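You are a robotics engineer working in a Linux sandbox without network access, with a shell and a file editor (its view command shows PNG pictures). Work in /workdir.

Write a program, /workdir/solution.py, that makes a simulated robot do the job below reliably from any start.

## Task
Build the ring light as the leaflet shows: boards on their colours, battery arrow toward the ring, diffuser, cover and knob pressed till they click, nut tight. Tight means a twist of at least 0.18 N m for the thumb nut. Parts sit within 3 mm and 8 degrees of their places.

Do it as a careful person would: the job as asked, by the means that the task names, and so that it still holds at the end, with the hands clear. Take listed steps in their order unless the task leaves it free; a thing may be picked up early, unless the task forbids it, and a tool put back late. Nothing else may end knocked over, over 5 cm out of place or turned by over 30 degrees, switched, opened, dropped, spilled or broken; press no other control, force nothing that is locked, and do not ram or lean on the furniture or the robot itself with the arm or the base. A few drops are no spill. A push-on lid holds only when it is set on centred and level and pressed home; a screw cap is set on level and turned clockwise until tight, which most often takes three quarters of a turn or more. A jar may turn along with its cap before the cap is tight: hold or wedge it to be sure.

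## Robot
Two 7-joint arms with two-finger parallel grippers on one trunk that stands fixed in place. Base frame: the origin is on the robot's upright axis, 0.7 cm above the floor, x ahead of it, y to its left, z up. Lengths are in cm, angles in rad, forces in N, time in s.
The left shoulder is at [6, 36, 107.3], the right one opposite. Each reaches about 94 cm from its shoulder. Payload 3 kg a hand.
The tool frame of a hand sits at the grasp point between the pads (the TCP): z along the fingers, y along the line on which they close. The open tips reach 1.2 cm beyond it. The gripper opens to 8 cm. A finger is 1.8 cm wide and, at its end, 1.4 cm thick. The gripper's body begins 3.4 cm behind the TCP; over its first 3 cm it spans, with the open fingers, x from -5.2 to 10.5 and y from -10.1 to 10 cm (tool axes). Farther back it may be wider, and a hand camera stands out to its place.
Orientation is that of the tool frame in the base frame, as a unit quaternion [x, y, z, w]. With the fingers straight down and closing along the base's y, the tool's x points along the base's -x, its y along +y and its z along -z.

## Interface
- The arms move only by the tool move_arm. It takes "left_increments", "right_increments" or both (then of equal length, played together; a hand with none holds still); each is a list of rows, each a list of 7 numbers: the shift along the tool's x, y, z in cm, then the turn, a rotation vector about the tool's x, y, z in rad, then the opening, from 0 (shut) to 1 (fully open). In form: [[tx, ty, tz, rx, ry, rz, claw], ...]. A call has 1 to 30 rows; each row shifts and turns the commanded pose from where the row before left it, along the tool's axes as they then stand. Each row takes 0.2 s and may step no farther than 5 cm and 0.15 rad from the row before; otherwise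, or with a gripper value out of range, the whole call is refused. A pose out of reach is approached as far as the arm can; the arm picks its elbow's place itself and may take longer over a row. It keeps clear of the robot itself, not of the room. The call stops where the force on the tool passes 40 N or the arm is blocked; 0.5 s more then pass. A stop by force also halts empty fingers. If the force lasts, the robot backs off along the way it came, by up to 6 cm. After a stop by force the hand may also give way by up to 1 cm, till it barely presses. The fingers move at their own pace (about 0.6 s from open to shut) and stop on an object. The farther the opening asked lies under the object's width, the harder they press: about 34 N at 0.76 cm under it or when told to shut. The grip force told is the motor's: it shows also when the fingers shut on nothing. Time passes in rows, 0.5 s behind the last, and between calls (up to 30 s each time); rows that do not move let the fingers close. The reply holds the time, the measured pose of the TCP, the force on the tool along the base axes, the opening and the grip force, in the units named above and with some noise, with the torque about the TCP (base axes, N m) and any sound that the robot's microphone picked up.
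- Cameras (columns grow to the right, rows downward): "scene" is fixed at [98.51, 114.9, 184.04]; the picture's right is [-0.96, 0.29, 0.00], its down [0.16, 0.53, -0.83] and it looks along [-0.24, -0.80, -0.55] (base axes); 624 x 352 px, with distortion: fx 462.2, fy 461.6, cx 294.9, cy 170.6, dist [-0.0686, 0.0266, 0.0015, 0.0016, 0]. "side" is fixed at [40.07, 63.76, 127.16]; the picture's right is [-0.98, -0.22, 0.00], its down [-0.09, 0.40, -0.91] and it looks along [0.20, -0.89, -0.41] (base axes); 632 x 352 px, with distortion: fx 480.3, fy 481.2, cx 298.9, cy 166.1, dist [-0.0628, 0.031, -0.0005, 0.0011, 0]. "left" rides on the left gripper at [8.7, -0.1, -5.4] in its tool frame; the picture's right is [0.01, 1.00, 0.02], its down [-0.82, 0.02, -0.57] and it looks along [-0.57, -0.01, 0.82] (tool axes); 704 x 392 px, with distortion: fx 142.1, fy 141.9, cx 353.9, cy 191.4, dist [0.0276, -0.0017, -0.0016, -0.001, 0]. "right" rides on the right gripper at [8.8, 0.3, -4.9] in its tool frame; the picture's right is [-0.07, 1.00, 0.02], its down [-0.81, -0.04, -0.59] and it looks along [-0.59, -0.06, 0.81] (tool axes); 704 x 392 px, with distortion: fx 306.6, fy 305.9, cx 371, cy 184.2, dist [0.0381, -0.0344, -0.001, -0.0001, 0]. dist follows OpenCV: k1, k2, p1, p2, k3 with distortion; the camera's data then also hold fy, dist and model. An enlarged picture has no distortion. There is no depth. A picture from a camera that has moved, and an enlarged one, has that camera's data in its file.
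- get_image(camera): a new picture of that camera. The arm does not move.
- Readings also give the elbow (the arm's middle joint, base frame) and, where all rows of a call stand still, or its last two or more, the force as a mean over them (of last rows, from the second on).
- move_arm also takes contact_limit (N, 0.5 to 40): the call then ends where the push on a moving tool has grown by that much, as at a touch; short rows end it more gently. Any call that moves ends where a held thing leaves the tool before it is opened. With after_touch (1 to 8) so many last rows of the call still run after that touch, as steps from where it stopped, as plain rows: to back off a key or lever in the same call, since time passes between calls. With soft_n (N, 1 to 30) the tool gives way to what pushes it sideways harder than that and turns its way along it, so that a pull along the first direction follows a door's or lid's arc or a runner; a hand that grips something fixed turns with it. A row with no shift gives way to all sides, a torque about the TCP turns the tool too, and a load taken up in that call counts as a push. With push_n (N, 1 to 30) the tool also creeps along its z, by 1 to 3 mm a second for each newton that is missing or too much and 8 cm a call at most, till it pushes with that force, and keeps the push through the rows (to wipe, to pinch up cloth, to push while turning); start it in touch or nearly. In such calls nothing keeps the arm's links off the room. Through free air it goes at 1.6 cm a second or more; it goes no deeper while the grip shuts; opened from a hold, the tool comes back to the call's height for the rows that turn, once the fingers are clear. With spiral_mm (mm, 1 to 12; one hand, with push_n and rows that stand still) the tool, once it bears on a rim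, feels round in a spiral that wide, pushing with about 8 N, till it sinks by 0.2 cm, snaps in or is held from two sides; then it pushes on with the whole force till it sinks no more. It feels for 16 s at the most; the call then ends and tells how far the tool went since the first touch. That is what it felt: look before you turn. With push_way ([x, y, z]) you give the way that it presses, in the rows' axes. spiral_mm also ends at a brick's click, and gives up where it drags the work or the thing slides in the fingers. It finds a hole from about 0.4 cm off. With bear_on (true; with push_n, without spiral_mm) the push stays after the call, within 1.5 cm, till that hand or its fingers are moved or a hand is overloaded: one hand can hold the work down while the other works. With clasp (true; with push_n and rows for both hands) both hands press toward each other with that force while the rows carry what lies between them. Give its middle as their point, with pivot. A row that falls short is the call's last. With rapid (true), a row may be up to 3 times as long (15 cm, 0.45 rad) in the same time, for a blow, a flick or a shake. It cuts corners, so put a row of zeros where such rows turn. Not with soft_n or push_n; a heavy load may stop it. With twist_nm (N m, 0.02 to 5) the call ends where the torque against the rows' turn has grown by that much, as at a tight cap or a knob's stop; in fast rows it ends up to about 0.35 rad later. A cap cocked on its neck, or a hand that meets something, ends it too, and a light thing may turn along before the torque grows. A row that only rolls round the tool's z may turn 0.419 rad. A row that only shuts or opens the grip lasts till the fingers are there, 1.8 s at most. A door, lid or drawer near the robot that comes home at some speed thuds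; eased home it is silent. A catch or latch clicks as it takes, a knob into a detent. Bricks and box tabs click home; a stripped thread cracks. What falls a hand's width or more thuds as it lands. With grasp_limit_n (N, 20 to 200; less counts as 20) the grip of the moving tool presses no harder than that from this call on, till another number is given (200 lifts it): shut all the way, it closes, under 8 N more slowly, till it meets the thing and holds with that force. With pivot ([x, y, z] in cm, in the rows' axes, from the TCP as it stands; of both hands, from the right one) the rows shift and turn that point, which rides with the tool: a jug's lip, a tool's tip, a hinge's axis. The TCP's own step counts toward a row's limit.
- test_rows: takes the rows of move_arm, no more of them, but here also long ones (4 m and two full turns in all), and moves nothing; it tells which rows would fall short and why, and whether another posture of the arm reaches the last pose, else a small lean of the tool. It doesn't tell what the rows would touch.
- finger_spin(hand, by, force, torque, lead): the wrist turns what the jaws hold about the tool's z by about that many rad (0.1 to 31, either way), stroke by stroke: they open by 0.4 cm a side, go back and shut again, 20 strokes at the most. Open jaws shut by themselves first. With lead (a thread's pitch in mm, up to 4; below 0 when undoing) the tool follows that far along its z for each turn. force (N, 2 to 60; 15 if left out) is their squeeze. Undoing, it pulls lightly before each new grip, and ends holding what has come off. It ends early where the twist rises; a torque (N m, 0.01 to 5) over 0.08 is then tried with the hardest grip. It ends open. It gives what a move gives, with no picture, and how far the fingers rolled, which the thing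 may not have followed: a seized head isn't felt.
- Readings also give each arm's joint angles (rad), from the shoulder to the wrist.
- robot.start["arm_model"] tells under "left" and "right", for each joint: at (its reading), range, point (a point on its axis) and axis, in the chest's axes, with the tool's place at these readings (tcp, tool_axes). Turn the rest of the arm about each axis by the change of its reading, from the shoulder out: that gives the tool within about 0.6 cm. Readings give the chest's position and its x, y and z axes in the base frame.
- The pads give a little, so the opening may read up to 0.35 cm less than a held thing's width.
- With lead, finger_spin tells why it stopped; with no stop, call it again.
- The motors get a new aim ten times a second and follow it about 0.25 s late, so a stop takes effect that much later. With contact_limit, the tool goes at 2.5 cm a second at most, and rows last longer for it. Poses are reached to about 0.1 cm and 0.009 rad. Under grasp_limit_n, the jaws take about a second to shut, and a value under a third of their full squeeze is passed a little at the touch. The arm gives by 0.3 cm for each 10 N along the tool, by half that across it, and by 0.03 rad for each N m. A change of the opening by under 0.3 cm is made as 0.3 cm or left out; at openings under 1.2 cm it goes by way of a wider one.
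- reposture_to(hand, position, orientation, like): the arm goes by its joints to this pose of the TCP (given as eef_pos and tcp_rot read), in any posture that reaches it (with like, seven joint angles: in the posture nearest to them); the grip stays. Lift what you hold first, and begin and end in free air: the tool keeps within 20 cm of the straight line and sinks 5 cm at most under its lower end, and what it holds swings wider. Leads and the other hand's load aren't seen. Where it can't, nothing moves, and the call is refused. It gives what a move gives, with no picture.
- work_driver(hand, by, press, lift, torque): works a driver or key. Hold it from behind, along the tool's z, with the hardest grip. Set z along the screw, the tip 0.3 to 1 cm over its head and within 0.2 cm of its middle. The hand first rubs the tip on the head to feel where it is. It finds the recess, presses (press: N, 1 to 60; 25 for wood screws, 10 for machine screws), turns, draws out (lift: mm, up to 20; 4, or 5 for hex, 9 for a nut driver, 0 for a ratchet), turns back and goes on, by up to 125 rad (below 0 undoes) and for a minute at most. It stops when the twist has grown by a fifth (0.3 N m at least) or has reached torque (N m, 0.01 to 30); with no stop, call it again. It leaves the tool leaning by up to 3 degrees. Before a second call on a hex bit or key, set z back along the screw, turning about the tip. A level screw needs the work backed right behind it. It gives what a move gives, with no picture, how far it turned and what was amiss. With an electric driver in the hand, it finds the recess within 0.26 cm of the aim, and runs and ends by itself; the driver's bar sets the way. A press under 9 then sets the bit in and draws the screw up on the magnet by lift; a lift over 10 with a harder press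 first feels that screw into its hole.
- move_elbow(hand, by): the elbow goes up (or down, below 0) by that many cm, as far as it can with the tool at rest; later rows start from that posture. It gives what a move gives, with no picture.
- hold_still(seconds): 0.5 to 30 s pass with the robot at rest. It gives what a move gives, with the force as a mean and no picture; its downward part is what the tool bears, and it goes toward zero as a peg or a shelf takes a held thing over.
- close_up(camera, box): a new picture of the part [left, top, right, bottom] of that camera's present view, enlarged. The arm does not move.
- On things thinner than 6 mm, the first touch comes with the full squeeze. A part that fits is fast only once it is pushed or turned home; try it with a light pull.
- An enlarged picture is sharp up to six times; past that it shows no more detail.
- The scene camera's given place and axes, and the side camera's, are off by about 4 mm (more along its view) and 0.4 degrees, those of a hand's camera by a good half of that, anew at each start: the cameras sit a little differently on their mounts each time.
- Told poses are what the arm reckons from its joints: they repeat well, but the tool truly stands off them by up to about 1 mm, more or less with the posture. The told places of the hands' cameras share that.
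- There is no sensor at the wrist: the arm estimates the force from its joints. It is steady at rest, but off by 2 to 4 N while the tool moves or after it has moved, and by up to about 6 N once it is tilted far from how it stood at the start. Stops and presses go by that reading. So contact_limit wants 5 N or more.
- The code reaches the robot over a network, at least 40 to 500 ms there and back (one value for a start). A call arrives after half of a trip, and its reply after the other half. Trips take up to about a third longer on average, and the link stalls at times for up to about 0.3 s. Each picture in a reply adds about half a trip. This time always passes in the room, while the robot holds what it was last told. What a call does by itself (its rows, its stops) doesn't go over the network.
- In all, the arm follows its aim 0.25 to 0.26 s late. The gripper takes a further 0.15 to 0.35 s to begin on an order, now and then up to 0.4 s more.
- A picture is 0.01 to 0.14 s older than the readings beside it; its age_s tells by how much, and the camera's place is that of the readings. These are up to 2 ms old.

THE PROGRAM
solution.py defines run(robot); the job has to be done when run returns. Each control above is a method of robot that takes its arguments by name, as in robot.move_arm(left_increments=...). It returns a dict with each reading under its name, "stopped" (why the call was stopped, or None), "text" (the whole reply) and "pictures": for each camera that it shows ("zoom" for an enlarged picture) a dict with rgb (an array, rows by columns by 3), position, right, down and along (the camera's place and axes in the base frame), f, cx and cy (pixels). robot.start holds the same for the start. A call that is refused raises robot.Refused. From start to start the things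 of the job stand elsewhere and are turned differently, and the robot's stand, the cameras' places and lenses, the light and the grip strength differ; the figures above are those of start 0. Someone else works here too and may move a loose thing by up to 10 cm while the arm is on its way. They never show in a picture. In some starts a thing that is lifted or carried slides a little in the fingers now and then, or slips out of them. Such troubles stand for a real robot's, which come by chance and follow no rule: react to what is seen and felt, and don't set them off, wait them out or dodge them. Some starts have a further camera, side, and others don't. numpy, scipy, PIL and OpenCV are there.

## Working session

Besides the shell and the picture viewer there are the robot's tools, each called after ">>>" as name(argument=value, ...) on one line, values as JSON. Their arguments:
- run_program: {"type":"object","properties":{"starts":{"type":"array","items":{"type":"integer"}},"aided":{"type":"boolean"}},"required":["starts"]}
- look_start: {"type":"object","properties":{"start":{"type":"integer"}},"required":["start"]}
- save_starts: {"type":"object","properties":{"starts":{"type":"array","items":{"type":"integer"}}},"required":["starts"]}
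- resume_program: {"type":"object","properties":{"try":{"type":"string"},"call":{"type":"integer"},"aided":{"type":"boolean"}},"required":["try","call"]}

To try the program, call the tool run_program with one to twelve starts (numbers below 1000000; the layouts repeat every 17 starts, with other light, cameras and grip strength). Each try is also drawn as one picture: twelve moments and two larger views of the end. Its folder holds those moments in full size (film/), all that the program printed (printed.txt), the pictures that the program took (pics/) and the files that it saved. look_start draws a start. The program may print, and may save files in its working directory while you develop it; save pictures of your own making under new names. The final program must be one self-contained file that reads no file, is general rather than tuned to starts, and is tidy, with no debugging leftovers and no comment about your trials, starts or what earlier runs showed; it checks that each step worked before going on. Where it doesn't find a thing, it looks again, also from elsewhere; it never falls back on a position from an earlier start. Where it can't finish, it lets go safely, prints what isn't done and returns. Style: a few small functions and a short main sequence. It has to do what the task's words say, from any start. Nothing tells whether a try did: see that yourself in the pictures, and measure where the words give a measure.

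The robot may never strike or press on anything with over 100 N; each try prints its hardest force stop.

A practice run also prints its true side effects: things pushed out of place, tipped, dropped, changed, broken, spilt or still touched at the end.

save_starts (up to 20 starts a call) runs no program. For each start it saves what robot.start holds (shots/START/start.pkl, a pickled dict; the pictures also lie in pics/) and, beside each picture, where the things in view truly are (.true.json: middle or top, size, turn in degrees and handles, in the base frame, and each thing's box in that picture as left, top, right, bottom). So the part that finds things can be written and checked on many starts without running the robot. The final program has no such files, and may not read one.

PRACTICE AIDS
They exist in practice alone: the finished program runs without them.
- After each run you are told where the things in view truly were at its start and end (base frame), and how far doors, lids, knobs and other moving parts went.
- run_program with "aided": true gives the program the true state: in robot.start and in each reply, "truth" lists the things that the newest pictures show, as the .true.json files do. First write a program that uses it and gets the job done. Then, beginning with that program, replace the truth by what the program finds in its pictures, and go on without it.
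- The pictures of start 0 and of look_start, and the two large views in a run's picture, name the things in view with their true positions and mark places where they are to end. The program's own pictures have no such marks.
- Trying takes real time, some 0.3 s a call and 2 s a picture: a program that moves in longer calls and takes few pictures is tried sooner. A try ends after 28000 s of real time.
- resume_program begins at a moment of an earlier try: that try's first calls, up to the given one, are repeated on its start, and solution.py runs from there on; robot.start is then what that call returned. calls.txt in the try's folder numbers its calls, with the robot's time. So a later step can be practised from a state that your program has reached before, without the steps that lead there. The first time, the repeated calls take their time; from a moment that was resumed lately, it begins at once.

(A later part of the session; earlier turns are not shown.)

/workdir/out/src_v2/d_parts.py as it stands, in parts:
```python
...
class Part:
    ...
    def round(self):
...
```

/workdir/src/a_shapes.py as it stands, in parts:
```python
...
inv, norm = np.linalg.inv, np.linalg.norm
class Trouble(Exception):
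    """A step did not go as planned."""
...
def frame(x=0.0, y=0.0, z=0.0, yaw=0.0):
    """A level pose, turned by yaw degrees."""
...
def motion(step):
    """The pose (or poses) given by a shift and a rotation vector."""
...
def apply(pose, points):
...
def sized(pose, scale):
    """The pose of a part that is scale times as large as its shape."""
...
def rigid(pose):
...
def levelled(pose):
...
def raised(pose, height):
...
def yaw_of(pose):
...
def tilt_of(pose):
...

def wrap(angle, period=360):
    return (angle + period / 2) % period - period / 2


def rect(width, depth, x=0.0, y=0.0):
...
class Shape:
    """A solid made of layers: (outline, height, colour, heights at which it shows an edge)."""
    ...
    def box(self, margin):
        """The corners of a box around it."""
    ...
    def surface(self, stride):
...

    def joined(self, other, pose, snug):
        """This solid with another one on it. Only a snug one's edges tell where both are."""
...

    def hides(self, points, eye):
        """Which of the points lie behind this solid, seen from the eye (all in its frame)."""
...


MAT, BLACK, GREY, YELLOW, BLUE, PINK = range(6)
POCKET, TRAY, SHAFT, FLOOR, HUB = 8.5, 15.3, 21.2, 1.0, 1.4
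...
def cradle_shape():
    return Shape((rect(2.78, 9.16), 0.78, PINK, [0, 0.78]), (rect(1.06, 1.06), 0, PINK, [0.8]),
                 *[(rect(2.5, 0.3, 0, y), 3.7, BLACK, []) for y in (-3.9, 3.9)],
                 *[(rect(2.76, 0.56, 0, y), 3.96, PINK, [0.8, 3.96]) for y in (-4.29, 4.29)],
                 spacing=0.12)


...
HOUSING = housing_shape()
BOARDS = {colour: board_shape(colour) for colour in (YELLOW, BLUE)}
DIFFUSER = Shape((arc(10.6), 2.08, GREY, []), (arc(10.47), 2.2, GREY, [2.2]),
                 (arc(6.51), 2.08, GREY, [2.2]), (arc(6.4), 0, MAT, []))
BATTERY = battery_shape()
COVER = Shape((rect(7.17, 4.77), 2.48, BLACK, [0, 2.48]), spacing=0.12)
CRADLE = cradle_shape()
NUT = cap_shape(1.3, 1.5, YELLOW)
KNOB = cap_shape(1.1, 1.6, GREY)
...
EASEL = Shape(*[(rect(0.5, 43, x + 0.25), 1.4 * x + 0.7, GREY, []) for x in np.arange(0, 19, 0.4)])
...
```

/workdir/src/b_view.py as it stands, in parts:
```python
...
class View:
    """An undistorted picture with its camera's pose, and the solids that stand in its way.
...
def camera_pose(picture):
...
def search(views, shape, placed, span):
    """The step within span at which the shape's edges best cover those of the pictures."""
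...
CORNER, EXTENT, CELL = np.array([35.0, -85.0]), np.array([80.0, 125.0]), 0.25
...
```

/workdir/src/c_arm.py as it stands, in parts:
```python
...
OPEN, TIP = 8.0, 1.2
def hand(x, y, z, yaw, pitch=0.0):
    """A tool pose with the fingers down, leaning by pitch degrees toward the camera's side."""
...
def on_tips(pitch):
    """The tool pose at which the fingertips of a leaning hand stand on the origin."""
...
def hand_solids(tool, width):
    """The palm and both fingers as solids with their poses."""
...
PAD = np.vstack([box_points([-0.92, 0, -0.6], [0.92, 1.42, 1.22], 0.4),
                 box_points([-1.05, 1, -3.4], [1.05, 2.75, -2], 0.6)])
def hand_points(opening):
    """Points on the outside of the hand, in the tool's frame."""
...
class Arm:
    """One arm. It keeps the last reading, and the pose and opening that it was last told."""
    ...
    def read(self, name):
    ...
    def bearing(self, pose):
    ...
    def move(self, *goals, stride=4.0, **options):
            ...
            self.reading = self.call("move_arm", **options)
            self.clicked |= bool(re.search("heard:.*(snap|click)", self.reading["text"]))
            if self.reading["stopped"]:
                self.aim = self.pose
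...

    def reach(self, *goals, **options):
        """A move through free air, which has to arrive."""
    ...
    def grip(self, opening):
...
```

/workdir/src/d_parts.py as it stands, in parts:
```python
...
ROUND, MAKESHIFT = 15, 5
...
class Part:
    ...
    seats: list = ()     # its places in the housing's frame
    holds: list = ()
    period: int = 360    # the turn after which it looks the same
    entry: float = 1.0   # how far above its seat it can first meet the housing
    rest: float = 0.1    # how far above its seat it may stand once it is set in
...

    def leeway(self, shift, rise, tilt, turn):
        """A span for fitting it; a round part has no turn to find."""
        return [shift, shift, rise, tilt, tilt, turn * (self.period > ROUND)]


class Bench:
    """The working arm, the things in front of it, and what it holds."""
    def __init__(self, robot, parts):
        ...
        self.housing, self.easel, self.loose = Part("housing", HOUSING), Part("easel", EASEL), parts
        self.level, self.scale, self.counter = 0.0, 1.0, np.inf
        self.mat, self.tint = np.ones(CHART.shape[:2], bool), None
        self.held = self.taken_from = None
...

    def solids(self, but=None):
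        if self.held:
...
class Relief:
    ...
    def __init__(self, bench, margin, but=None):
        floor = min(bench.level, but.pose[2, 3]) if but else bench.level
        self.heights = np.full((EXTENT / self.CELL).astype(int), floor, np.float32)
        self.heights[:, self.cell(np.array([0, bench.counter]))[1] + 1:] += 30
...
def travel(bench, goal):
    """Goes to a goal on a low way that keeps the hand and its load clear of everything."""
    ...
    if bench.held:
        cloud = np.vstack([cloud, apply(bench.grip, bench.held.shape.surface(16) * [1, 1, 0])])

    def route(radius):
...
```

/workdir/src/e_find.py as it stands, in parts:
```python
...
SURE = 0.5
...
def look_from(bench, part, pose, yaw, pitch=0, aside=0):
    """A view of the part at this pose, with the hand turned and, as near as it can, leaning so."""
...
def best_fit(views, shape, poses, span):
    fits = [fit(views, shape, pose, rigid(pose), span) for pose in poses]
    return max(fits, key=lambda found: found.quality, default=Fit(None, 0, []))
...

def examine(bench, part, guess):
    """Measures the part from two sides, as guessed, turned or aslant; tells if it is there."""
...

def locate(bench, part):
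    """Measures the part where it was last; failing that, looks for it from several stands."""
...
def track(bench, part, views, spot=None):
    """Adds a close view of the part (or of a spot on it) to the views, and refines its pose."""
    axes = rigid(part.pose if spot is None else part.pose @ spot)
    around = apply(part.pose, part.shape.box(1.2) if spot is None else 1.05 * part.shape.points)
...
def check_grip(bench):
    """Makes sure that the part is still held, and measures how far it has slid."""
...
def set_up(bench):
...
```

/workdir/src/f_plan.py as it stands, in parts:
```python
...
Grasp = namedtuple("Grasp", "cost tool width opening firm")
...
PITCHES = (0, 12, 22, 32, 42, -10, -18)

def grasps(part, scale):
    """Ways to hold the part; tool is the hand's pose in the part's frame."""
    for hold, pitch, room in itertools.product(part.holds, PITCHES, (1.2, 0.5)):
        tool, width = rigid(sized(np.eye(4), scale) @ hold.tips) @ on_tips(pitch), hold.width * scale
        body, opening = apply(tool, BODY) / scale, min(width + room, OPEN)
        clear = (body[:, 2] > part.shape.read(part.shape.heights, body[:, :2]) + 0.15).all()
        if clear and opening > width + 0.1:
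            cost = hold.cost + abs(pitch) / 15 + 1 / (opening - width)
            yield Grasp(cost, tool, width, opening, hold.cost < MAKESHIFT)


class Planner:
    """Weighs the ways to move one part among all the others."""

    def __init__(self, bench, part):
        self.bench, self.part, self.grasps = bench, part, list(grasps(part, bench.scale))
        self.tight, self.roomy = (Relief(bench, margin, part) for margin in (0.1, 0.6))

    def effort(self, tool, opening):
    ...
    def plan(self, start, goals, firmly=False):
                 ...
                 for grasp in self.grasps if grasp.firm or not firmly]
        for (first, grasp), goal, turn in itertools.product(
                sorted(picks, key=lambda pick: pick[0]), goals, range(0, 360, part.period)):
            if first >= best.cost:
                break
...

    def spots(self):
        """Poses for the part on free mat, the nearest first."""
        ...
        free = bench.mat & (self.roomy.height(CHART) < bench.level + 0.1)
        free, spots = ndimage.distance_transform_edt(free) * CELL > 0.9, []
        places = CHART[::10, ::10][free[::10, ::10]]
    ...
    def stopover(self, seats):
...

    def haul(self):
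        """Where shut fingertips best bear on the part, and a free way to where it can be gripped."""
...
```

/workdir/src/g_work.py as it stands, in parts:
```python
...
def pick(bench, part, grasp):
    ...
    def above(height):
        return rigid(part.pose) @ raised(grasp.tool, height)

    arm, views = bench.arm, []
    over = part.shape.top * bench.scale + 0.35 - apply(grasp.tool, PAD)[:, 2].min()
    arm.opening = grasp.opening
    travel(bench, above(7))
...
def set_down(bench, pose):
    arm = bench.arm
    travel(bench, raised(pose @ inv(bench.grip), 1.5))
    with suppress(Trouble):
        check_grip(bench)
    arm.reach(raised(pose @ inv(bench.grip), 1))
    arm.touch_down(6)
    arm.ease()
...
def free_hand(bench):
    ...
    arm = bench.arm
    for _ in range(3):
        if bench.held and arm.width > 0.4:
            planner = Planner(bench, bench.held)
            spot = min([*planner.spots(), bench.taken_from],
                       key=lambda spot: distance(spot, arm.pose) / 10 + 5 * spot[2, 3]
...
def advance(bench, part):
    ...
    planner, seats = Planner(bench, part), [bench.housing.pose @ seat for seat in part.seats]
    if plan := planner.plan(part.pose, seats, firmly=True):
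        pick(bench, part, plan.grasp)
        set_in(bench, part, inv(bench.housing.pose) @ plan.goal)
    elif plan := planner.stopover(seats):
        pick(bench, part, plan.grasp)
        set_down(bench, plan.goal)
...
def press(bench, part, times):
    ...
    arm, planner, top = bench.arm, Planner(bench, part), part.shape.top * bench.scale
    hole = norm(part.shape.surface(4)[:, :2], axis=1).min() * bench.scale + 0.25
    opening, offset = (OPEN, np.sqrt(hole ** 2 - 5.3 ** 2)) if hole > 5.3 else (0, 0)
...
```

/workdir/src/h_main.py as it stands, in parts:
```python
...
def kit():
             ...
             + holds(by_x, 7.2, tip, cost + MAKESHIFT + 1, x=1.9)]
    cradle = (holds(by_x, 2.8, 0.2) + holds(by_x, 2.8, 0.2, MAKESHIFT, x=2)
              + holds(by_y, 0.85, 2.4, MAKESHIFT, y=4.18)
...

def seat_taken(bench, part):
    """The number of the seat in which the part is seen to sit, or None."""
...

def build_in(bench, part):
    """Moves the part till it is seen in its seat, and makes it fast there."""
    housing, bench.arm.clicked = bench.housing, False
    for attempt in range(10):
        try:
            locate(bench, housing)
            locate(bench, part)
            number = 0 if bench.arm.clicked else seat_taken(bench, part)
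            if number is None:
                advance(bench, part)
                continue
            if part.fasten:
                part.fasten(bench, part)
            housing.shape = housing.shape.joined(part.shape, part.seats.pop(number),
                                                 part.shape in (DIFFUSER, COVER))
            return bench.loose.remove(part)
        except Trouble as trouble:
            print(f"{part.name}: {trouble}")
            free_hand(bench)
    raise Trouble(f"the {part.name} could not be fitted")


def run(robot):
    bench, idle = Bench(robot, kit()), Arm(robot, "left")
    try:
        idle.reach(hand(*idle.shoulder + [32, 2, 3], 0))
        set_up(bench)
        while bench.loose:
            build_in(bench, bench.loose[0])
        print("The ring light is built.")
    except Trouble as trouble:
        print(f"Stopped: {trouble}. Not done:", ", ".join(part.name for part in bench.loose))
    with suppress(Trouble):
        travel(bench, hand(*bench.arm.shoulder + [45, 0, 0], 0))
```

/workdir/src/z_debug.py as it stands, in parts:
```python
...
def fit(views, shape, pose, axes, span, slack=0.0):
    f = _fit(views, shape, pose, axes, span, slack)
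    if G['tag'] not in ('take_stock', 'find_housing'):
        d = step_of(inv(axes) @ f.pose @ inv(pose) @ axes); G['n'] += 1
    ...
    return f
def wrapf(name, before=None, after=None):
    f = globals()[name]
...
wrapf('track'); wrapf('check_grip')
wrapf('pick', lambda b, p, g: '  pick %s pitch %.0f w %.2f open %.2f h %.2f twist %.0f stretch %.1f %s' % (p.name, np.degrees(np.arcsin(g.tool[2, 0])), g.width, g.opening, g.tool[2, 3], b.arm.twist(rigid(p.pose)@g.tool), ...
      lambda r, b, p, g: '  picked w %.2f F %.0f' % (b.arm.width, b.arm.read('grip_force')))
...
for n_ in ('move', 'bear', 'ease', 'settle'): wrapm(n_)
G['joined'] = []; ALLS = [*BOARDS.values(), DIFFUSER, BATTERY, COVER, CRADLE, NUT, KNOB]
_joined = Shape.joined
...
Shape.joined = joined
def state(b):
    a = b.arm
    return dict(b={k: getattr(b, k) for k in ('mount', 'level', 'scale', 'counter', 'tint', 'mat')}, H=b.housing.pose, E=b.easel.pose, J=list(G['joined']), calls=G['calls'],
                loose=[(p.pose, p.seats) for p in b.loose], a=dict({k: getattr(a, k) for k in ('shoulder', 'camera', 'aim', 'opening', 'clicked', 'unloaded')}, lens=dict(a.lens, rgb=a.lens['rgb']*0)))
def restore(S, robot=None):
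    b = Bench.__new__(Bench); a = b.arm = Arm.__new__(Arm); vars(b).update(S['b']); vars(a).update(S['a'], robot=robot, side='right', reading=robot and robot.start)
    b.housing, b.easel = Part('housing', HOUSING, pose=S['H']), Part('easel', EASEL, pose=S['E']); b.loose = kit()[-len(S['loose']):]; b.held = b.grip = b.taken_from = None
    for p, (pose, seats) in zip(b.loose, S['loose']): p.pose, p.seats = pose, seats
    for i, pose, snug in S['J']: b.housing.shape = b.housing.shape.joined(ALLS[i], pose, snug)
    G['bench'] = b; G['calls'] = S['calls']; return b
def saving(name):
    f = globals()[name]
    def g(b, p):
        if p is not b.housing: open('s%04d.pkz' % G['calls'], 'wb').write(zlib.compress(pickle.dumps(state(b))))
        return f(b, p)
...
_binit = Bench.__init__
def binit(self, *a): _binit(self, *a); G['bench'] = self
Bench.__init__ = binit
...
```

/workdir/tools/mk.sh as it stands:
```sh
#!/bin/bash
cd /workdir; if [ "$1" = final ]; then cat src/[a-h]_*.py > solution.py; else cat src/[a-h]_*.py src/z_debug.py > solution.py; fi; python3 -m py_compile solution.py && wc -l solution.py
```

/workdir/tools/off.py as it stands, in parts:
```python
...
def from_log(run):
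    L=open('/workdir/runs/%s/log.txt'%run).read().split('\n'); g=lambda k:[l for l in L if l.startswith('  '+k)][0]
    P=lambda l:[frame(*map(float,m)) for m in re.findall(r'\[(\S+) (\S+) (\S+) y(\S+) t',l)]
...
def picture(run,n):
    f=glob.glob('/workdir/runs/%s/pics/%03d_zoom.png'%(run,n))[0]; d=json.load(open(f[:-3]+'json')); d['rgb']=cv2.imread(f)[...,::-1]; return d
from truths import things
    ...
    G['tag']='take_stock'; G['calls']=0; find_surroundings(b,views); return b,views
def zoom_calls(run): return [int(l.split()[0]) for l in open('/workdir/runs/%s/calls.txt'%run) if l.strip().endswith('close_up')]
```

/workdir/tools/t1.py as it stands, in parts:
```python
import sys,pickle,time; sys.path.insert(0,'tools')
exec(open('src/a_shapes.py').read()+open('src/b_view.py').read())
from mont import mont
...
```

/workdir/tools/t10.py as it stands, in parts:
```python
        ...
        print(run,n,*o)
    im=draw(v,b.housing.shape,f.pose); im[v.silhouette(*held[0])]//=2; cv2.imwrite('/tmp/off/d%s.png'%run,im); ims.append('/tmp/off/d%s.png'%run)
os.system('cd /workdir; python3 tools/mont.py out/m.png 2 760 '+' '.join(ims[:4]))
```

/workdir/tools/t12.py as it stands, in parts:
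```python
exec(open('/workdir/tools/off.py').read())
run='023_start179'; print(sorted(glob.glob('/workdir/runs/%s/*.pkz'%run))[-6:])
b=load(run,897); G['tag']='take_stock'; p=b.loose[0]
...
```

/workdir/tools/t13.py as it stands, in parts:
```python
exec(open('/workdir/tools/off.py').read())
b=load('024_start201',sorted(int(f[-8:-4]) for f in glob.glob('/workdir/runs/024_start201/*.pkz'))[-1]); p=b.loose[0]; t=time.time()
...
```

View /tmp/m.png

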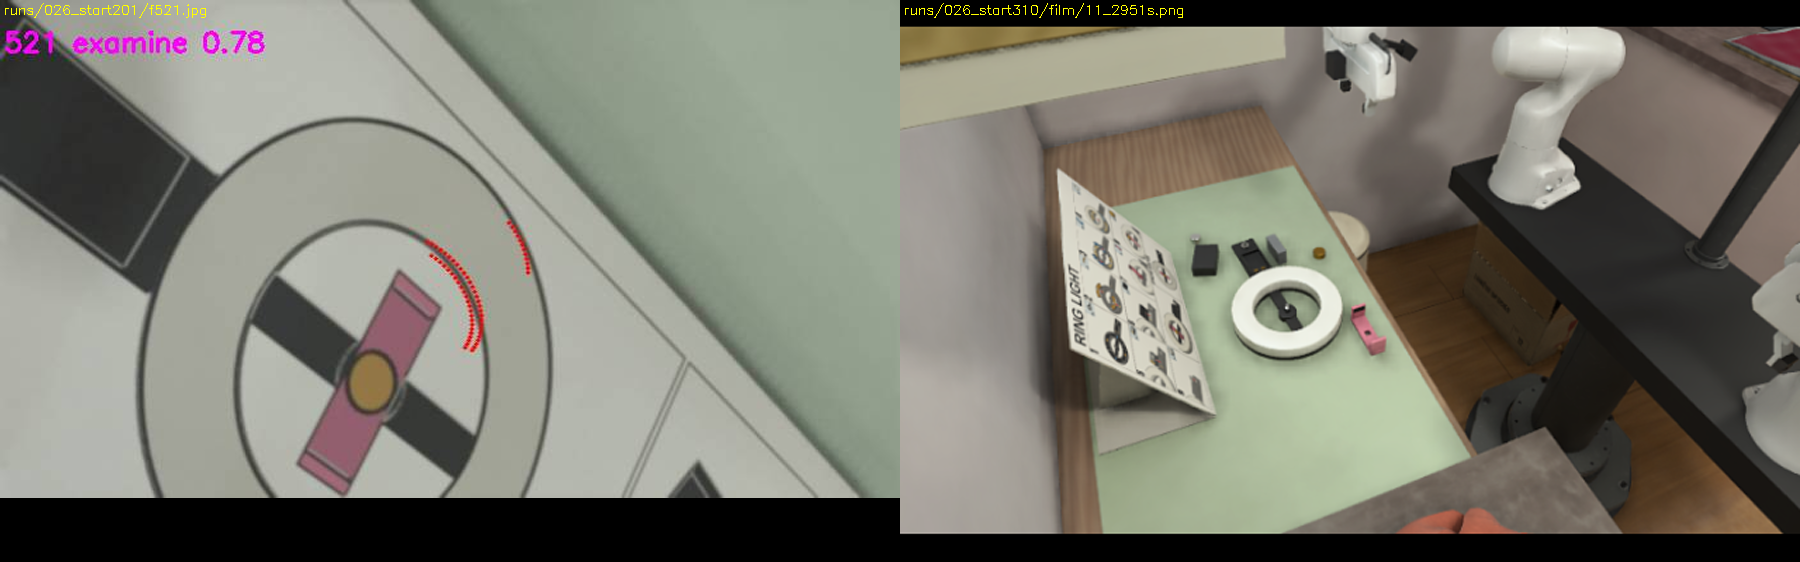

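```bash
cd /workdir && cp -r src src_026 && PYTHONPATH=tools python3 - <<'E'
from ed import ed
ed('a_shapes.py',
'''def wrap(angle, period=360):''','''def roll_of(pose):
    """The quarter turn about its x axis (in degrees) that a pose is nearest to."""
    return 90 * round(np.degrees(np.arctan2(pose[2, 1], pose[2, 2])) / 90)


def wrap(angle, period=360):''',
'''    def joined(self, other, pose, snug):''','''    def rolled(self, place, roll):
        """Its pose where it lies at a level place, rolled about its x axis by so many degrees."""
        pose = motion([0, 0, 0, np.radians(roll), 0, 0]) @ frame(z=-self.top / 2)
        return place @ raised(pose, -apply(pose, self.box(0))[:, 2].min())

    def joined(self, other, pose, snug):''',
'''    return Shape((rect(2.78, 9.16), 0.78, PINK, [0, 0.78]), (rect(1.06, 1.06), 0, PINK, [0.8]),
                 *[(rect(2.5, 0.3, 0, y), 3.7, BLACK, []) for y in (-3.9, 3.9)],
                 *[(rect(2.76, 0.56, 0, y), 3.96, PINK, [0.8, 3.96]) for y in (-4.29, 4.29)],''',
'''    return Shape((rect(9.16, 2.78), 0.78, PINK, [0, 0.78]), (rect(1.06, 1.06), 0, PINK, [0.8]),
                 *[(rect(0.3, 2.5, x), 3.7, BLACK, []) for x in (-3.9, 3.9)],
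                 *[(rect(0.56, 2.76, x), 3.96, PINK, [0.8, 3.96]) for x in (-4.29, 4.29)],''')
ed('c_arm.py',
'''            self.clicked |= bool(re.search("heard:.*(snap|click)", self.reading["text"]))
''','''            for sound in re.findall("snap|click|pop", self.reading["text"].partition("heard:")[2]):
                self.clicked = sound != "pop"
''')
ed('d_parts.py',
'''    holds: list = ()
''','''    holds: list = ()
    axles: list = ()     # holds along its x axis, by which to roll it upright
''',
'''    def leeway(self, shift, rise, tilt, turn):
        """A span for fitting it; a round part has no turn to find."""
        return [shift, shift, rise, tilt, tilt, turn * (self.period > ROUND)]
''','''    def leeway(self, shift, rise, tilt, turn, tipped=False):
        """A span for fitting it; an upright round part has no turn to find."""
        return [shift, shift, rise, tilt, tilt, turn if tipped or self.period > ROUND else 0]
''',
'''        self.level, self.scale, self.counter = 0.0, 1.0, np.inf
''','''        self.built = {}  # the seat of each part that is in
        self.level, self.scale, self.counter = 0.0, 1.0, np.inf
''',
'''    def solids(self, but=None):''','''    def attach(self, part, number):
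        """Counts the part to the housing, in its seat of this number."""
        self.loose.remove(part)
        self.built[part] = part.seats.pop(number)
        self.reshape()

    def detach(self, part):
        """Counts the part as loose again."""
        self.loose.insert(0, part)
        part.seats.append(self.built.pop(part))
        part.pose = self.housing.pose @ part.seats[-1]
        self.reshape()

    def reshape(self):
        shape = HOUSING
        for part, seat in self.built.items():
            shape = shape.joined(part.shape, seat, part.shape in (DIFFUSER, COVER))
        self.housing.shape = shape

    def solids(self, but=None):''',
'''        floor = min(bench.level, but.pose[2, 3]) if but else bench.level
''','''        floor = min(bench.level, but.pose[2, 3]) if but else bench.level
''',
'''        cloud = np.vstack([cloud, apply(bench.grip, bench.held.shape.surface(16) * [1, 1, 0])])
''','''        top = bench.held.shape.surface(16)
        cloud = np.vstack([cloud, apply(bench.grip, top), apply(bench.grip, top * [1, 1, 0])])
''')
s=open('src/e_find.py').read()
i,j=s.index('def examine('),s.index('def locate(')
s=s[:i]+'''def recognise(views, part, guess):
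    """The part's best fit: lying as guessed or, if clearly better, turned, aslant or tipped over."""
    def better(found, starts, leeway, lead=0.06):
        if not 0.15 < found.quality < 0.91 - lead:
            return found
        other = best_fit(views, shape, starts, part.leeway(*leeway, roll_of(starts[0])))
        return other if other.quality > found.quality + lead else found

    shape, roll = part.shape, roll_of(guess)
    foot = [*apply(guess, [0, 0, shape.top / 2])[:2], apply(guess, shape.box(0))[:, 2].min()]
    places = [sized(frame(*foot, yaw_of(guess) + turn), norm(guess[:3, 0]))
              for turn in range(0, 360, 30)]
    ends = [shape.rolled(place, roll) for place in places[::6 if shape is BATTERY else 12]]
    found = best_fit(views, shape, ends, part.leeway(1, 0.4, 0, 0.15, roll))
    if part.holds:
        found = better(found, places[:1 + (part.period - 1) // 30], (1.8, 0.4, 0, 0.3))
        found = better(found, [found.pose, guess, *ends[1:]], (1.2, 1.2, 0.4, 0.25))
    if part.axles:
        lying = [shape.rolled(place, roll) for place in places for roll in (90, 180, 270)]
        found = better(found, lying, (1.8, 0.4, 0, 0.3), 0.2)
        if roll_of(found.pose):
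            found = better(found, [found.pose], (1, 1, 0.4, 0.25))
    return found


def examine(bench, part, guess):
    """Measures the part from two sides; tells if it is there."""
    views = [view for turn in (-40, 45)
             for view in look_from(bench, part, guess, bench.arm.bearing(guess) + turn)]
    found = recognise(views, part, guess)
    if found.quality < 1.15 * SURE or sum(len(match.points) for match in found.matches) < 160:
        return False
    part.pose, (x, y, z) = found.pose, found.pose[:3, 3]
    if abs(z - bench.level) < 0.3 and tilt_of(part.pose) < 3:
        part.pose = sized(frame(x, y, bench.level, yaw_of(part.pose)), bench.scale)
    return True


'''+s[j:]
open('src/e_find.py','w').write(s)
ed('e_find.py',
'fits = [fit(views, shape, pose, rigid(pose), span) for pose in poses]','fits = [fit(views, shape, pose, levelled(pose), span) for pose in poses]',
'axes = rigid(part.pose if spot is None else part.pose @ spot)','axes = levelled(part.pose if spot is None else part.pose @ spot)')
s=open('src/f_plan.py').read()
i,j=s.index('def grasps('),s.index('class Planner')
s=s[:i]+'''def grasps(part, scale):
    """Ways to hold the part; tool is the hand's pose in the part's frame."""
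    holds, leans = part.holds, {pitch: on_tips(pitch) for pitch in PITCHES}.items()
    if roll_of(part.pose):
        holds = part.axles
        leans = [(pitch, hand(0, 0, 0, 0, pitch) @ frame(z=-depth))
                 for pitch in range(-180, 180, 3) for depth in (0.7, 0.95)]
    for hold, room in itertools.product(holds, (1.2, 0.5)):
        tips, width = rigid(sized(np.eye(4), scale) @ hold.tips), hold.width * scale
        opening = min(width + room, OPEN)
        outside = hand_points(opening)
        for pitch, lean in leans:
            if opening > width + 0.1 and not part.shape.meets(apply(tips @ lean, outside) / scale):
                cost = hold.cost + abs(pitch) / 15 + 1 / (opening - width)
                yield Grasp(cost, tips @ lean, width, opening, hold.cost < MAKESHIFT)


'''+s[j:]
open('src/f_plan.py','w').write(s)
ed('a_shapes.py','''    def hides(self, points, eye):''','''    def meets(self, points):
        """Whether any of the points (in its frame) lies in this solid or close over or under it."""
        heights, z = self.read(self.heights, points[:, :2]), points[:, 2]
        return ((heights > 0) & (z > -0.15) & (z < heights + 0.15)).any()

    def hides(self, points, eye):''')
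ed('f_plan.py',
'def spots(self):','def spots(self, room=0.9):',
'* CELL > 0.9, []','* CELL > room, []',
'''    def haul(self):''','''    def righting(self):
        """A move to open mat that rolls a tipped part far enough to settle on its next face.

        Where things near it are in the way of that, it is only carried there.
        """
        shape, pose, roll = self.part.shape, self.part.pose, roll_of(self.part.pose)
        spots = [spot @ frame(yaw=turn) for spot in self.spots(room=4)[:100:10]
                 for turn in range(0, 360, 90)]
        for turn in (*range(81, 50, -3), 0):
            goals = [shape.rolled(spot, roll - np.sign(roll) * turn) for spot in spots]
            if plan := self.plan(pose, goals):
                return plan
        raise Trouble(f"the {self.part.name} has tipped over where it can't be gripped")

    def haul(self):''',
'''        for (first, grasp), goal, turn in itertools.product(
                sorted(picks, key=lambda pick: pick[0]), goals, range(0, 360, part.period)):
''','''        turns = [0] if roll_of(start) else range(0, 360, part.period)
        for (first, grasp), goal, turn in itertools.product(
                sorted(picks, key=lambda pick: pick[0]), goals, turns):
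''')
ed('g_work.py',
'''        return rigid(part.pose) @ raised(grasp.tool, height)

    arm, views = bench.arm, []
    over = part.shape.top * bench.scale + 0.35 - apply(grasp.tool, PAD)[:, 2].min()
''','''        return frame(*height * up) @ rigid(part.pose) @ grasp.tool

    arm, views, tool = bench.arm, [], rigid(part.pose) @ grasp.tool
    up = tool[:3, ::2] @ tool[2, ::2] / norm(tool[2, ::2])  # upward along the pads
    over = max(apply(part.pose, part.shape.surface(4)) @ up) + 0.35 - min(apply(tool, PAD) @ up)
'''.replace('part.shape.surface(4)','part.shape.box(0)'),
'''    travel(bench, raised(pose @ inv(bench.grip), 1.5))
    with suppress(Trouble):
        check_grip(bench)
    arm.reach(raised(pose @ inv(bench.grip), 1))
''','''    travel(bench, raised(pose @ inv(bench.grip), 2.5))
    with suppress(Trouble):
        check_grip(bench)
        arm.reach(raised(pose @ inv(bench.grip), 1), stride=1)
''',
'''    for _ in range(3):
        if bench.held and arm.width > 0.4:
''','''    for _ in range(3):
        arm.grip(arm.opening)
        if bench.held and arm.width > 0.4:
''',
'''    if plan := planner.plan(part.pose, seats, firmly=True):
        pick(bench, part, plan.grasp)
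        set_in(bench, part, inv(bench.housing.pose) @ plan.goal)
    elif plan := planner.stopover(seats):
''','''    tipped = roll_of(part.pose)
    if not tipped and (plan := planner.plan(part.pose, seats, firmly=True)):
        pick(bench, part, plan.grasp)
        set_in(bench, part, inv(bench.housing.pose) @ plan.goal)
    elif plan := planner.righting() if tipped else planner.stopover(seats):
''')
s=open('src/h_main.py').read()
i=s.index('    cradle = (holds(')
j=s.index('def seat_taken')
k=s.index('def build_in')
s=s[:i]+'''    jaws = holds(by_x, 0.85, 2.4, MAKESHIFT, y=4.18)
    cradle = (holds(by_y, 2.8, 0.2) + holds(by_y, 2.8, 0.2, MAKESHIFT, x=2) + jaws
              + holds(by_y, 2.8, 2.4, MAKESHIFT + 2, x=4.2))
    nut = holds(around, 2.6, 0.6) + holds(around, 2.6, 1.05, MAKESHIFT)
    return [
        *[Part(f"{name} board", BOARDS[colour], [], board)
          for name, colour in (("yellow", YELLOW), ("blue", BLUE)) for _ in range(2)],
        Part("diffuser", DIFFUSER, [frame(z=FLOOR)], holds(around, 4.2, 0.5, y=POCKET),
             period=ROUND, fasten=snap_in),
        Part("battery", BATTERY, [tray], battery, holds(by_x, 6, 1.05), rest=0.45, fasten=push_in),
        Part("cover", COVER, [tray], cover, holds(by_x, 7.2, 1.25),
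             period=180, entry=2.1, rest=0.15, fasten=snap_in),
        Part("cradle", CRADLE, [frame(z=HUB, yaw=90)], cradle, jaws, period=180, entry=1.85),
        Part("nut", NUT, [frame(z=HUB + 0.8)], nut, holds(by_x, 2.6, 0.75),
             period=ROUND, entry=1.1, rest=0.65, fasten=screw_tight),
        Part("knob", KNOB, [frame(SHAFT, 0, HUB)], holds(around, 2.2, 0.45), holds(by_x, 2.2, 0.8),
             period=ROUND, rest=0.2, fasten=snap_in)]


'''+s[j:k]+'''def build_in(bench, part):
    """Moves the part till it is seen in its seat and makes it fast; tells if it had to be moved."""
    bench.arm.clicked, moved, troubles = False, False, []
    for _ in range(12):
        try:
            locate(bench, bench.housing)
            if part in bench.built:
                bench.detach(part)
            locate(bench, part)
            number = 0 if bench.arm.clicked else seat_taken(bench, part)
            if number is None:
                moved = True
                advance(bench, part)
                continue
            if part.fasten:
                part.fasten(bench, part)
            bench.attach(part, number)
            return moved
        except Trouble as trouble:
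            print(f"{part.name}: {trouble}")
            free_hand(bench)
            troubles.append(str(trouble))
            if troubles.count(troubles[-1]) == 4:
                break
    raise Trouble(f"the {part.name} could not be fitted")


def lay_boards(bench, boards):
    """Lays the boards in, and goes over them again till none has been jolted out of its pocket."""
    for _ in range(5):
        if not sum(build_in(bench, board) for board in boards):
            return
    raise Trouble("the boards do not stay in their pockets")


def run(robot):
    bench, idle = Bench(robot, kit()), Arm(robot, "left")
    try:
        idle.reach(hand(*idle.shoulder + [32, 2, 3], 0))
        set_up(bench)
        lay_boards(bench, bench.loose[:4])
        while bench.loose:
            build_in(bench, bench.loose[0])
        print("The ring light is built.")
    except Trouble as trouble:
        print(f"Stopped: {trouble}. Not done:", ", ".join(part.name for part in bench.loose))
    with suppress(Trouble):
        travel(bench, hand(*bench.arm.shoulder + [45, 0, 0], 0))
'''
open('src/h_main.py','w').write(s)
# debug layer: new state format
s=open('src/z_debug.py').read()
i,j=s.index("G['joined'] = []"),s.index('def saving(')
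s=s[:i]+'''def state(b):
    a = b.arm
    return dict(b={k: getattr(b, k) for k in ('mount', 'level', 'scale', 'counter', 'tint', 'mat')}, H=b.housing.pose, E=b.easel.pose, calls=G['calls'],
                parts=[(p.pose, p.seats, b.built.get(p)) for p in G['parts']], a=dict({k: getattr(a, k) for k in ('shoulder', 'camera', 'aim', 'opening', 'clicked', 'unloaded')}, lens=dict(a.lens, rgb=a.lens['rgb']*0)))
def restore(S, robot=None):
    b = Bench.__new__(Bench); a = b.arm = Arm.__new__(Arm); vars(b).update(S['b']); vars(a).update(S['a'], robot=robot, side='right', reading=robot and robot.start)
    b.housing, b.easel = Part('housing', HOUSING, pose=S['H']), Part('easel', EASEL, pose=S['E']); P = G['parts'] = kit(); b.held = b.grip = b.taken_from = None
    if 'J' in S:
        S['parts'] = [(None, [], j[1]) for j in S['J']] + [(p, s, None) for p, s in S['loose']]; q = frame(yaw=90); p, s, j = S['parts'][7]
        S['parts'][7] = (None if p is None else p@q, [x@q for x in s], None if j is None else j@q)
    b.built = {p: x[2] for p, x in zip(P, S['parts']) if x[2] is not None}; b.loose = [p for p in P if p not in b.built]
    for p, x in zip(P, S['parts']): p.pose, p.seats = x[:2]
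    b.reshape(); G['bench'] = b; G['calls'] = S['calls']; return b
'''+s[j:]
s=s.replace("G['bench'] = self","G['bench'] = self; G['parts'] = list(self.loose)")
s=s.replace("if G['tag'] not in ('take_stock', 'find_housing'):","if G['tag'] not in ('take_stock', 'find_housing') and not G.get('quiet'):")
s=s.replace("def wrapf(","""_best = best_fit
def best_fit(views, shape, poses, span):
    if G['tag'] != 'examine': return _best(views, shape, poses, span)
    G['quiet'] = 1; f = _best(views, shape, poses, span); G['quiet'] = 0; G['n'] += 1
    log('      fit', G['n'], 'examine x%d dof%d q%.2f' % (len(poses), np.count_nonzero(span), f.quality), 'n%d' % sum(len(m.points) for m in f.matches), ps(f.pose))
    if views: cv2.imwrite('f%03d.jpg' % G['n'], draw(views[-1], shape, f.pose, '%d %.2f' % (G['n'], f.quality)), [cv2.IMWRITE_JPEG_QUALITY, 70])
    return f
def wrapf(""",1)
s=s.replace("np.degrees(np.arcsin(g.tool[2, 0]))","np.degrees(np.arcsin((rigid(p.pose)@g.tool)[2, 0]))")
open('src/z_debug.py','w').write(s)
E
tools/mk.sh; cat src/x_shim.py; grep -E "examine (knob|battery)|survey" runs/026_start201/log.txt | sed -n 5,16p | cut -c1-140; grep -E "examine (battery)|survey" runs/026_start310/log.txt | sed -n 2,12p | cut -c1-140; ls runs/026_start201/*.pkz runs/026_start310/*.pkz | sed 's/.*\/s//' | tr '\n' ' '
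```

```text
1570 solution.py
np.set_printoptions(precision=2,suppress=True,linewidth=170)
def extra(r): return ' | '.join(l.split('; the commanded')[0] for l in r['text'].split('\n') if not l.startswith(('left_','right_','time','chest','right joints','left joints')))
def shim(robot):
    r=robot.hold_still(seconds=.5); r['pictures']=robot.get_image(camera='right')['pictures']
    r['arm_model']={'right':{'point':[0,[6,-36,0]]},'left':{'point':[0,[6,36,0]]}}; r['pictures']['left']=robot.get_image(camera='left')['pictures']['left']; robot.start=r
def tr(robot,*names):
    return [(t['centre'],t['yaw'],t['tilt'],t['foot_top_z']) for t in robot.get_image(camera='right')['truth'] if any(n in t['name'] for n in names)]
_call=Arm.call
def call(self,c,**o):
    r=_call(self,c,**o)
    if 'heard' in r['text']: print('     SOUND',c,[k for k in o if 'incr' not in k],extra(r))
    return r
Arm.call=call
  examine knob [84.56 -40.86 75.90 y5.0 t0.0] -> True [84.73 -40.84 75.98 y5.0 t0.0] call 859 t=1325 real 2294
  examine knob [77.42 -35.58 80.13 y92.4 t0.1] -> False [77.42 -35.58 80.13 y92.4 t0.1] call 884 t=1366 real 2340
  survey 0 call 884 t=1366 real 2340
  examine knob [75.75 -12.50 79.28 y5.0 t0.0] -> False [78.36 -38.26 76.11 y5.0 t0.0] call 898 t=1395 real 2366
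  examine knob [79.00 -37.75 75.98 y5.0 t0.0] -> False [78.36 -38.26 76.11 y5.0 t0.0] call 902 t=1404 real 2375
  examine knob [77.00 -17.00 79.28 y5.0 t0.0] -> False [78.36 -38.26 76.11 y5.0 t0.0] call 906 t=1413 real 2383
  examine knob [88.50 -33.00 77.08 y5.0 t0.0] -> True [90.88 -29.51 76.62 y6.2 t22.0] call 910 t=1421 real 2392
  examine knob [90.88 -29.51 76.62 y6.2 t22.0] -> True [90.80 -29.53 76.72 y6.2 t22.0] call 921 t=1443 real 2410
  examine knob [90.80 -29.53 76.72 y6.2 t22.0] -> True [90.81 -29.53 76.70 y6.2 t22.0] call 931 t=1463 real 2429
  examine knob [90.81 -29.53 76.70 y6.2 t22.0] -> True [90.80 -29.54 76.72 y6.2 t22.0] call 941 t=1484 real 2446
  examine knob [90.80 -29.54 76.72 y6.2 t22.0] -> True [90.78 -29.55 76.74 y6.2 t22.0] call 951 t=1504 real 2465
  examine knob [90.78 -29.55 76.74 y6.2 t22.0] -> True [90.81 -29.53 76.71 y6.2 t22.0] call 961 t=1525 real 2483
  examine battery [60.46 -42.83 74.68 y-153.7 t0.0] -> True [60.42 -42.84 74.81 y-153.2 t0.0] call 338 t=523 real 665
  examine battery [67.83 -40.03 76.97 y-86.3 t0.5] -> False [67.83 -40.03 76.97 y-86.3 t0.5] call 368 t=569 real 737
  survey 0 call 368 t=569 real 737
  examine battery [86.25 -42.50 78.11 y90.0 t0.0] -> False [67.83 -40.03 76.97 y-86.3 t0.5] call 382 t=610 real 770
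  examine battery [67.50 -36.25 75.91 y90.0 t0.0] -> False [67.83 -40.03 76.97 y-86.3 t0.5] call 386 t=618 real 786
  examine battery [87.75 -8.25 77.01 y-90.0 t0.0] -> False [67.83 -40.03 76.97 y-86.3 t0.5] call 390 t=634 real 805
  examine battery [86.75 -31.75 78.11 y-90.0 t0.0] -> False [67.83 -40.03 76.97 y-86.3 t0.5] call 394 t=652 real 825
  survey -18 call 394 t=652 real 825
  examine battery [67.50 -36.25 75.91 y90.0 t0.0] -> False [67.83 -40.03 76.97 y-86.3 t0.5] call 409 t=693 real 882
  examine battery [86.75 -31.50 78.11 y-90.0 t0.0] -> False [67.83 -40.03 76.97 y-86.3 t0.5] call 413 t=710 real 902
  examine battery [87.50 -10.00 78.11 y-90.0 t0.0] -> False [67.83 -40.03 76.97 y-86.3 t0.5] call 417 t=726 real 913
0044.pkz 0048.pkz 0084.pkz 0092.pkz 0096.pkz 0137.pkz 0145.pkz 0149.pkz 0188.pkz 0196.pkz 0200.pkz 0239.pkz 0247.pkz 0251.pkz 0290.pkz 0321.pkz 0325.pkz 0363.pkz 0399.pkz 0407.pkz 0411.pkz 0441.pkz 0445.pkz 0491.pkz 0520.pkz 0524.pkz 0565.pkz 0573.pkz 0577.pkz 0657.pkz 0847.pkz 0855.pkz 0859.pkz 0880.pkz 0910.pkz 0916.pkz 0921.pkz 0927.pkz 0931.pkz 0937.pkz 0941.pkz 0947.pkz 0951.pkz 0957.pkz 0961.pkz 0967.pkz 0971.pkz 0978.pkz 0982.pkz 0988.pkz 0992.pkz 0046.pkz 0050.pkz 0091.pkz 0099.pkz 0103.pkz 0146.pkz 0155.pkz 0159.pkz 0197.pkz 0205.pkz 0210.pkz 0252.pkz 0260.pkz 0265.pkz 0303.pkz 0334.pkz 0338.pkz 0364.pkz 0454.pkz 0543.pkz 0634.pkz 0723.pkz 0813.pkz 0904.pkz 0994.pkz 1084.pkz 
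```

```bash
cd /workdir && cat > tools/t14.py <<'E'
# re-run recognise on logged examines: t14.py RUN [min-call max-call] [all]
exec(open('/workdir/tools/off.py').read())
run=sys.argv[1]; lo,hi=map(int,sys.argv[2:4]); show='all' in sys.argv
os.makedirs('/tmp/off/'+run,exist_ok=True); os.chdir('/tmp/off/'+run)
S=sorted(int(f[-8:-4]) for f in glob.glob('/workdir/runs/%s/*.pkz'%run)); zc=zoom_calls(run); zs=zooms(run)
calls=[l.split()[-1] for l in open('/workdir/runs/%s/calls.txt'%run)]
for l in open('/workdir/runs/%s/log.txt'%run):
    m=re.match(r'  examine (battery|cover|cradle|nut|knob) \[(\S+) (\S+) (\S+) y(\S+) t(\S+)\] -> (\w+) (\[.*\]) call (\d+)',l)
    if not m or not lo<=int(m[9])<=hi: continue
    c=int(m[9]); b=load(run,max(s for s in S if s<c)); p=[q for q in b.loose if q.name==m[1]][0]
    g=sized(frame(*map(float,m.groups()[1:5])),b.scale)
    if m[1]=='cradle' and run<'027': g=g@frame(yaw=90)
    i=zc.index(c); views=[]
    for n in zs[i-1:i+1]:
        pic=picture(run,n); views.append(View(pic,b.mount,hand_solids(camera_pose(pic)@inv(b.arm.camera),8)+b.solids(p)))
    G['tag']='examine'; t=time.time(); f=recognise(views,p,g); n=sum(len(x.points) for x in f.matches); ok=f.quality>.575 and n>=160
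    old=np.array(list(map(float,m[8][1:-1].replace('y','').replace('t','').split())))
    if show or ok!=(m[7]=='True') or ok and (norm(old[:2]-f.pose[:2,3])>.06 or abs(old[4]-tilt_of(f.pose))>3):
        print(run,c,m[1],m[7],m[8] if m[7]=='True' else ps(g),'=>',ok,ps(f.pose),'q%.2f n%d %.0fs f%d'%(f.quality,n,time.time()-t,G['n']),flush=True)
        cv2.imwrite('/tmp/off/%s_%d.jpg'%(run,c),np.hstack([cv2.resize(draw(v,p.shape,f.pose,'%d %.2f'%(c,f.quality)),(560,420)) for v in views]))
E
nproc; export OMP_NUM_THREADS=1 OPENBLAS_NUM_THREADS=1; (python3 tools/t14.py 026_start201 880 925 all & python3 tools/t14.py 026_start310 360 450 all; wait)
```

```text
2
026_start201 884 knob False [77.42 -35.58 80.13 y92.4 t0.0] => False [76.61 -37.00 79.74 y97.3 t32.7] q0.35 n425 17s f4
026_start310 368 battery False [67.83 -40.03 76.97 y-86.3 t0.0] => False [69.01 -38.11 78.19 y87.9 t16.8] q0.29 n779 25s f4
026_start201 898 knob False [75.75 -12.50 79.28 y5.0 t0.0] => False [76.15 -15.34 77.69 y-0.0 t33.0] q0.55 n161 15s f8
026_start310 382 battery False [86.25 -42.50 78.11 y90.0 t0.0] => False [88.11 -41.17 79.12 y78.4 t22.0] q0.31 n789 25s f8
026_start201 902 knob False [79.00 -37.75 75.98 y5.0 t0.0] => True [78.81 -37.10 76.90 y-166.9 t90.0] q0.74 n310 18s f13
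026_start201 906 knob False [77.00 -17.00 79.28 y5.0 t0.0] => False [75.85 -14.65 78.39 y2.6 t31.5] q0.49 n234 15s f17
026_start201 910 knob True [90.88 -29.51 76.62 y6.2 t22.0] => False [90.37 -31.84 75.93 y-1.7 t38.0] q0.86 n106 2s f20
026_start201 921 knob True [90.80 -29.53 76.72 y6.2 t22.0] => False [91.49 -29.77 76.83 y6.2 t0.0] q0.91 n53 0s f21
026_start310 386 battery False [67.50 -36.25 75.91 y90.0 t0.0] => False [68.47 -36.17 76.00 y93.9 t0.0] q0.39 n832 25s f12
026_start310 390 battery False [87.75 -8.25 77.01 y-90.0 t0.0] => True [90.02 -7.87 79.33 y175.0 t91.5] q0.68 n424 27s f17
026_start310 394 battery False [86.75 -31.75 78.11 y-90.0 t0.0] => True [89.51 -31.87 79.79 y171.4 t94.7] q0.75 n512 25s f22
026_start310 409 battery False [67.50 -36.25 75.91 y90.0 t0.0] => False [68.47 -36.18 76.00 y93.6 t0.0] q0.40 n832 25s f26
026_start310 413 battery False [86.75 -31.50 78.11 y-90.0 t0.0] => False [88.51 -32.76 79.50 y-98.4 t27.8] q0.33 n727 24s f30
026_start310 417 battery False [87.50 -10.00 78.11 y-90.0 t0.0] => False [88.48 -10.98 78.56 y80.7 t0.0] q0.15 n832 1s f31
026_start310 421 battery False [87.50 -13.50 78.11 y-90.0 t0.0] => False [89.55 -15.38 78.68 y96.6 t31.8] q0.25 n789 25s f35
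026_start310 436 battery False [86.25 -42.00 78.11 y90.0 t0.0] => False [88.19 -40.19 79.04 y-92.6 t24.0] q0.32 n798 24s f39
026_start310 440 battery False [67.25 -36.25 75.91 y90.0 t0.0] => False [68.49 -36.20 75.99 y93.6 t0.0] q0.40 n832 24s f43
026_start310 444 battery False [86.50 -38.25 78.11 y-90.0 t0.0] => False [89.28 -36.57 76.92 y77.5 t32.9] q0.31 n794 23s f47
026_start310 448 battery False [87.75 -8.50 77.01 y-90.0 t0.0] => False [88.61 -8.63 79.00 y-92.7 t90.0] q0.41 n397 25s f52
```

```bash
cd /workdir && python3 - <<'E'
exec(open('/workdir/tools/off.py').read())
fs=[]
for run,c in (('026_start201',902),('026_start310',386)):
    i=zoom_calls(run).index(c); fs+=['/workdir/runs/%s/pics/%03d_zoom.png'%(run,n) for n in zooms(run)[i-1:i+1]]
a=np.hstack([cv2.resize(cv2.imread(f),(560,420)) for f in fs[:2]]); b=np.hstack([cv2.resize(cv2.imread(f),(560,420)) for f in fs[2:]])
cv2.imwrite('/tmp/m.png',np.vstack([a,cv2.imread('/tmp/off/026_start201_902.jpg'),b]))
E
```

```text
(no output)
```

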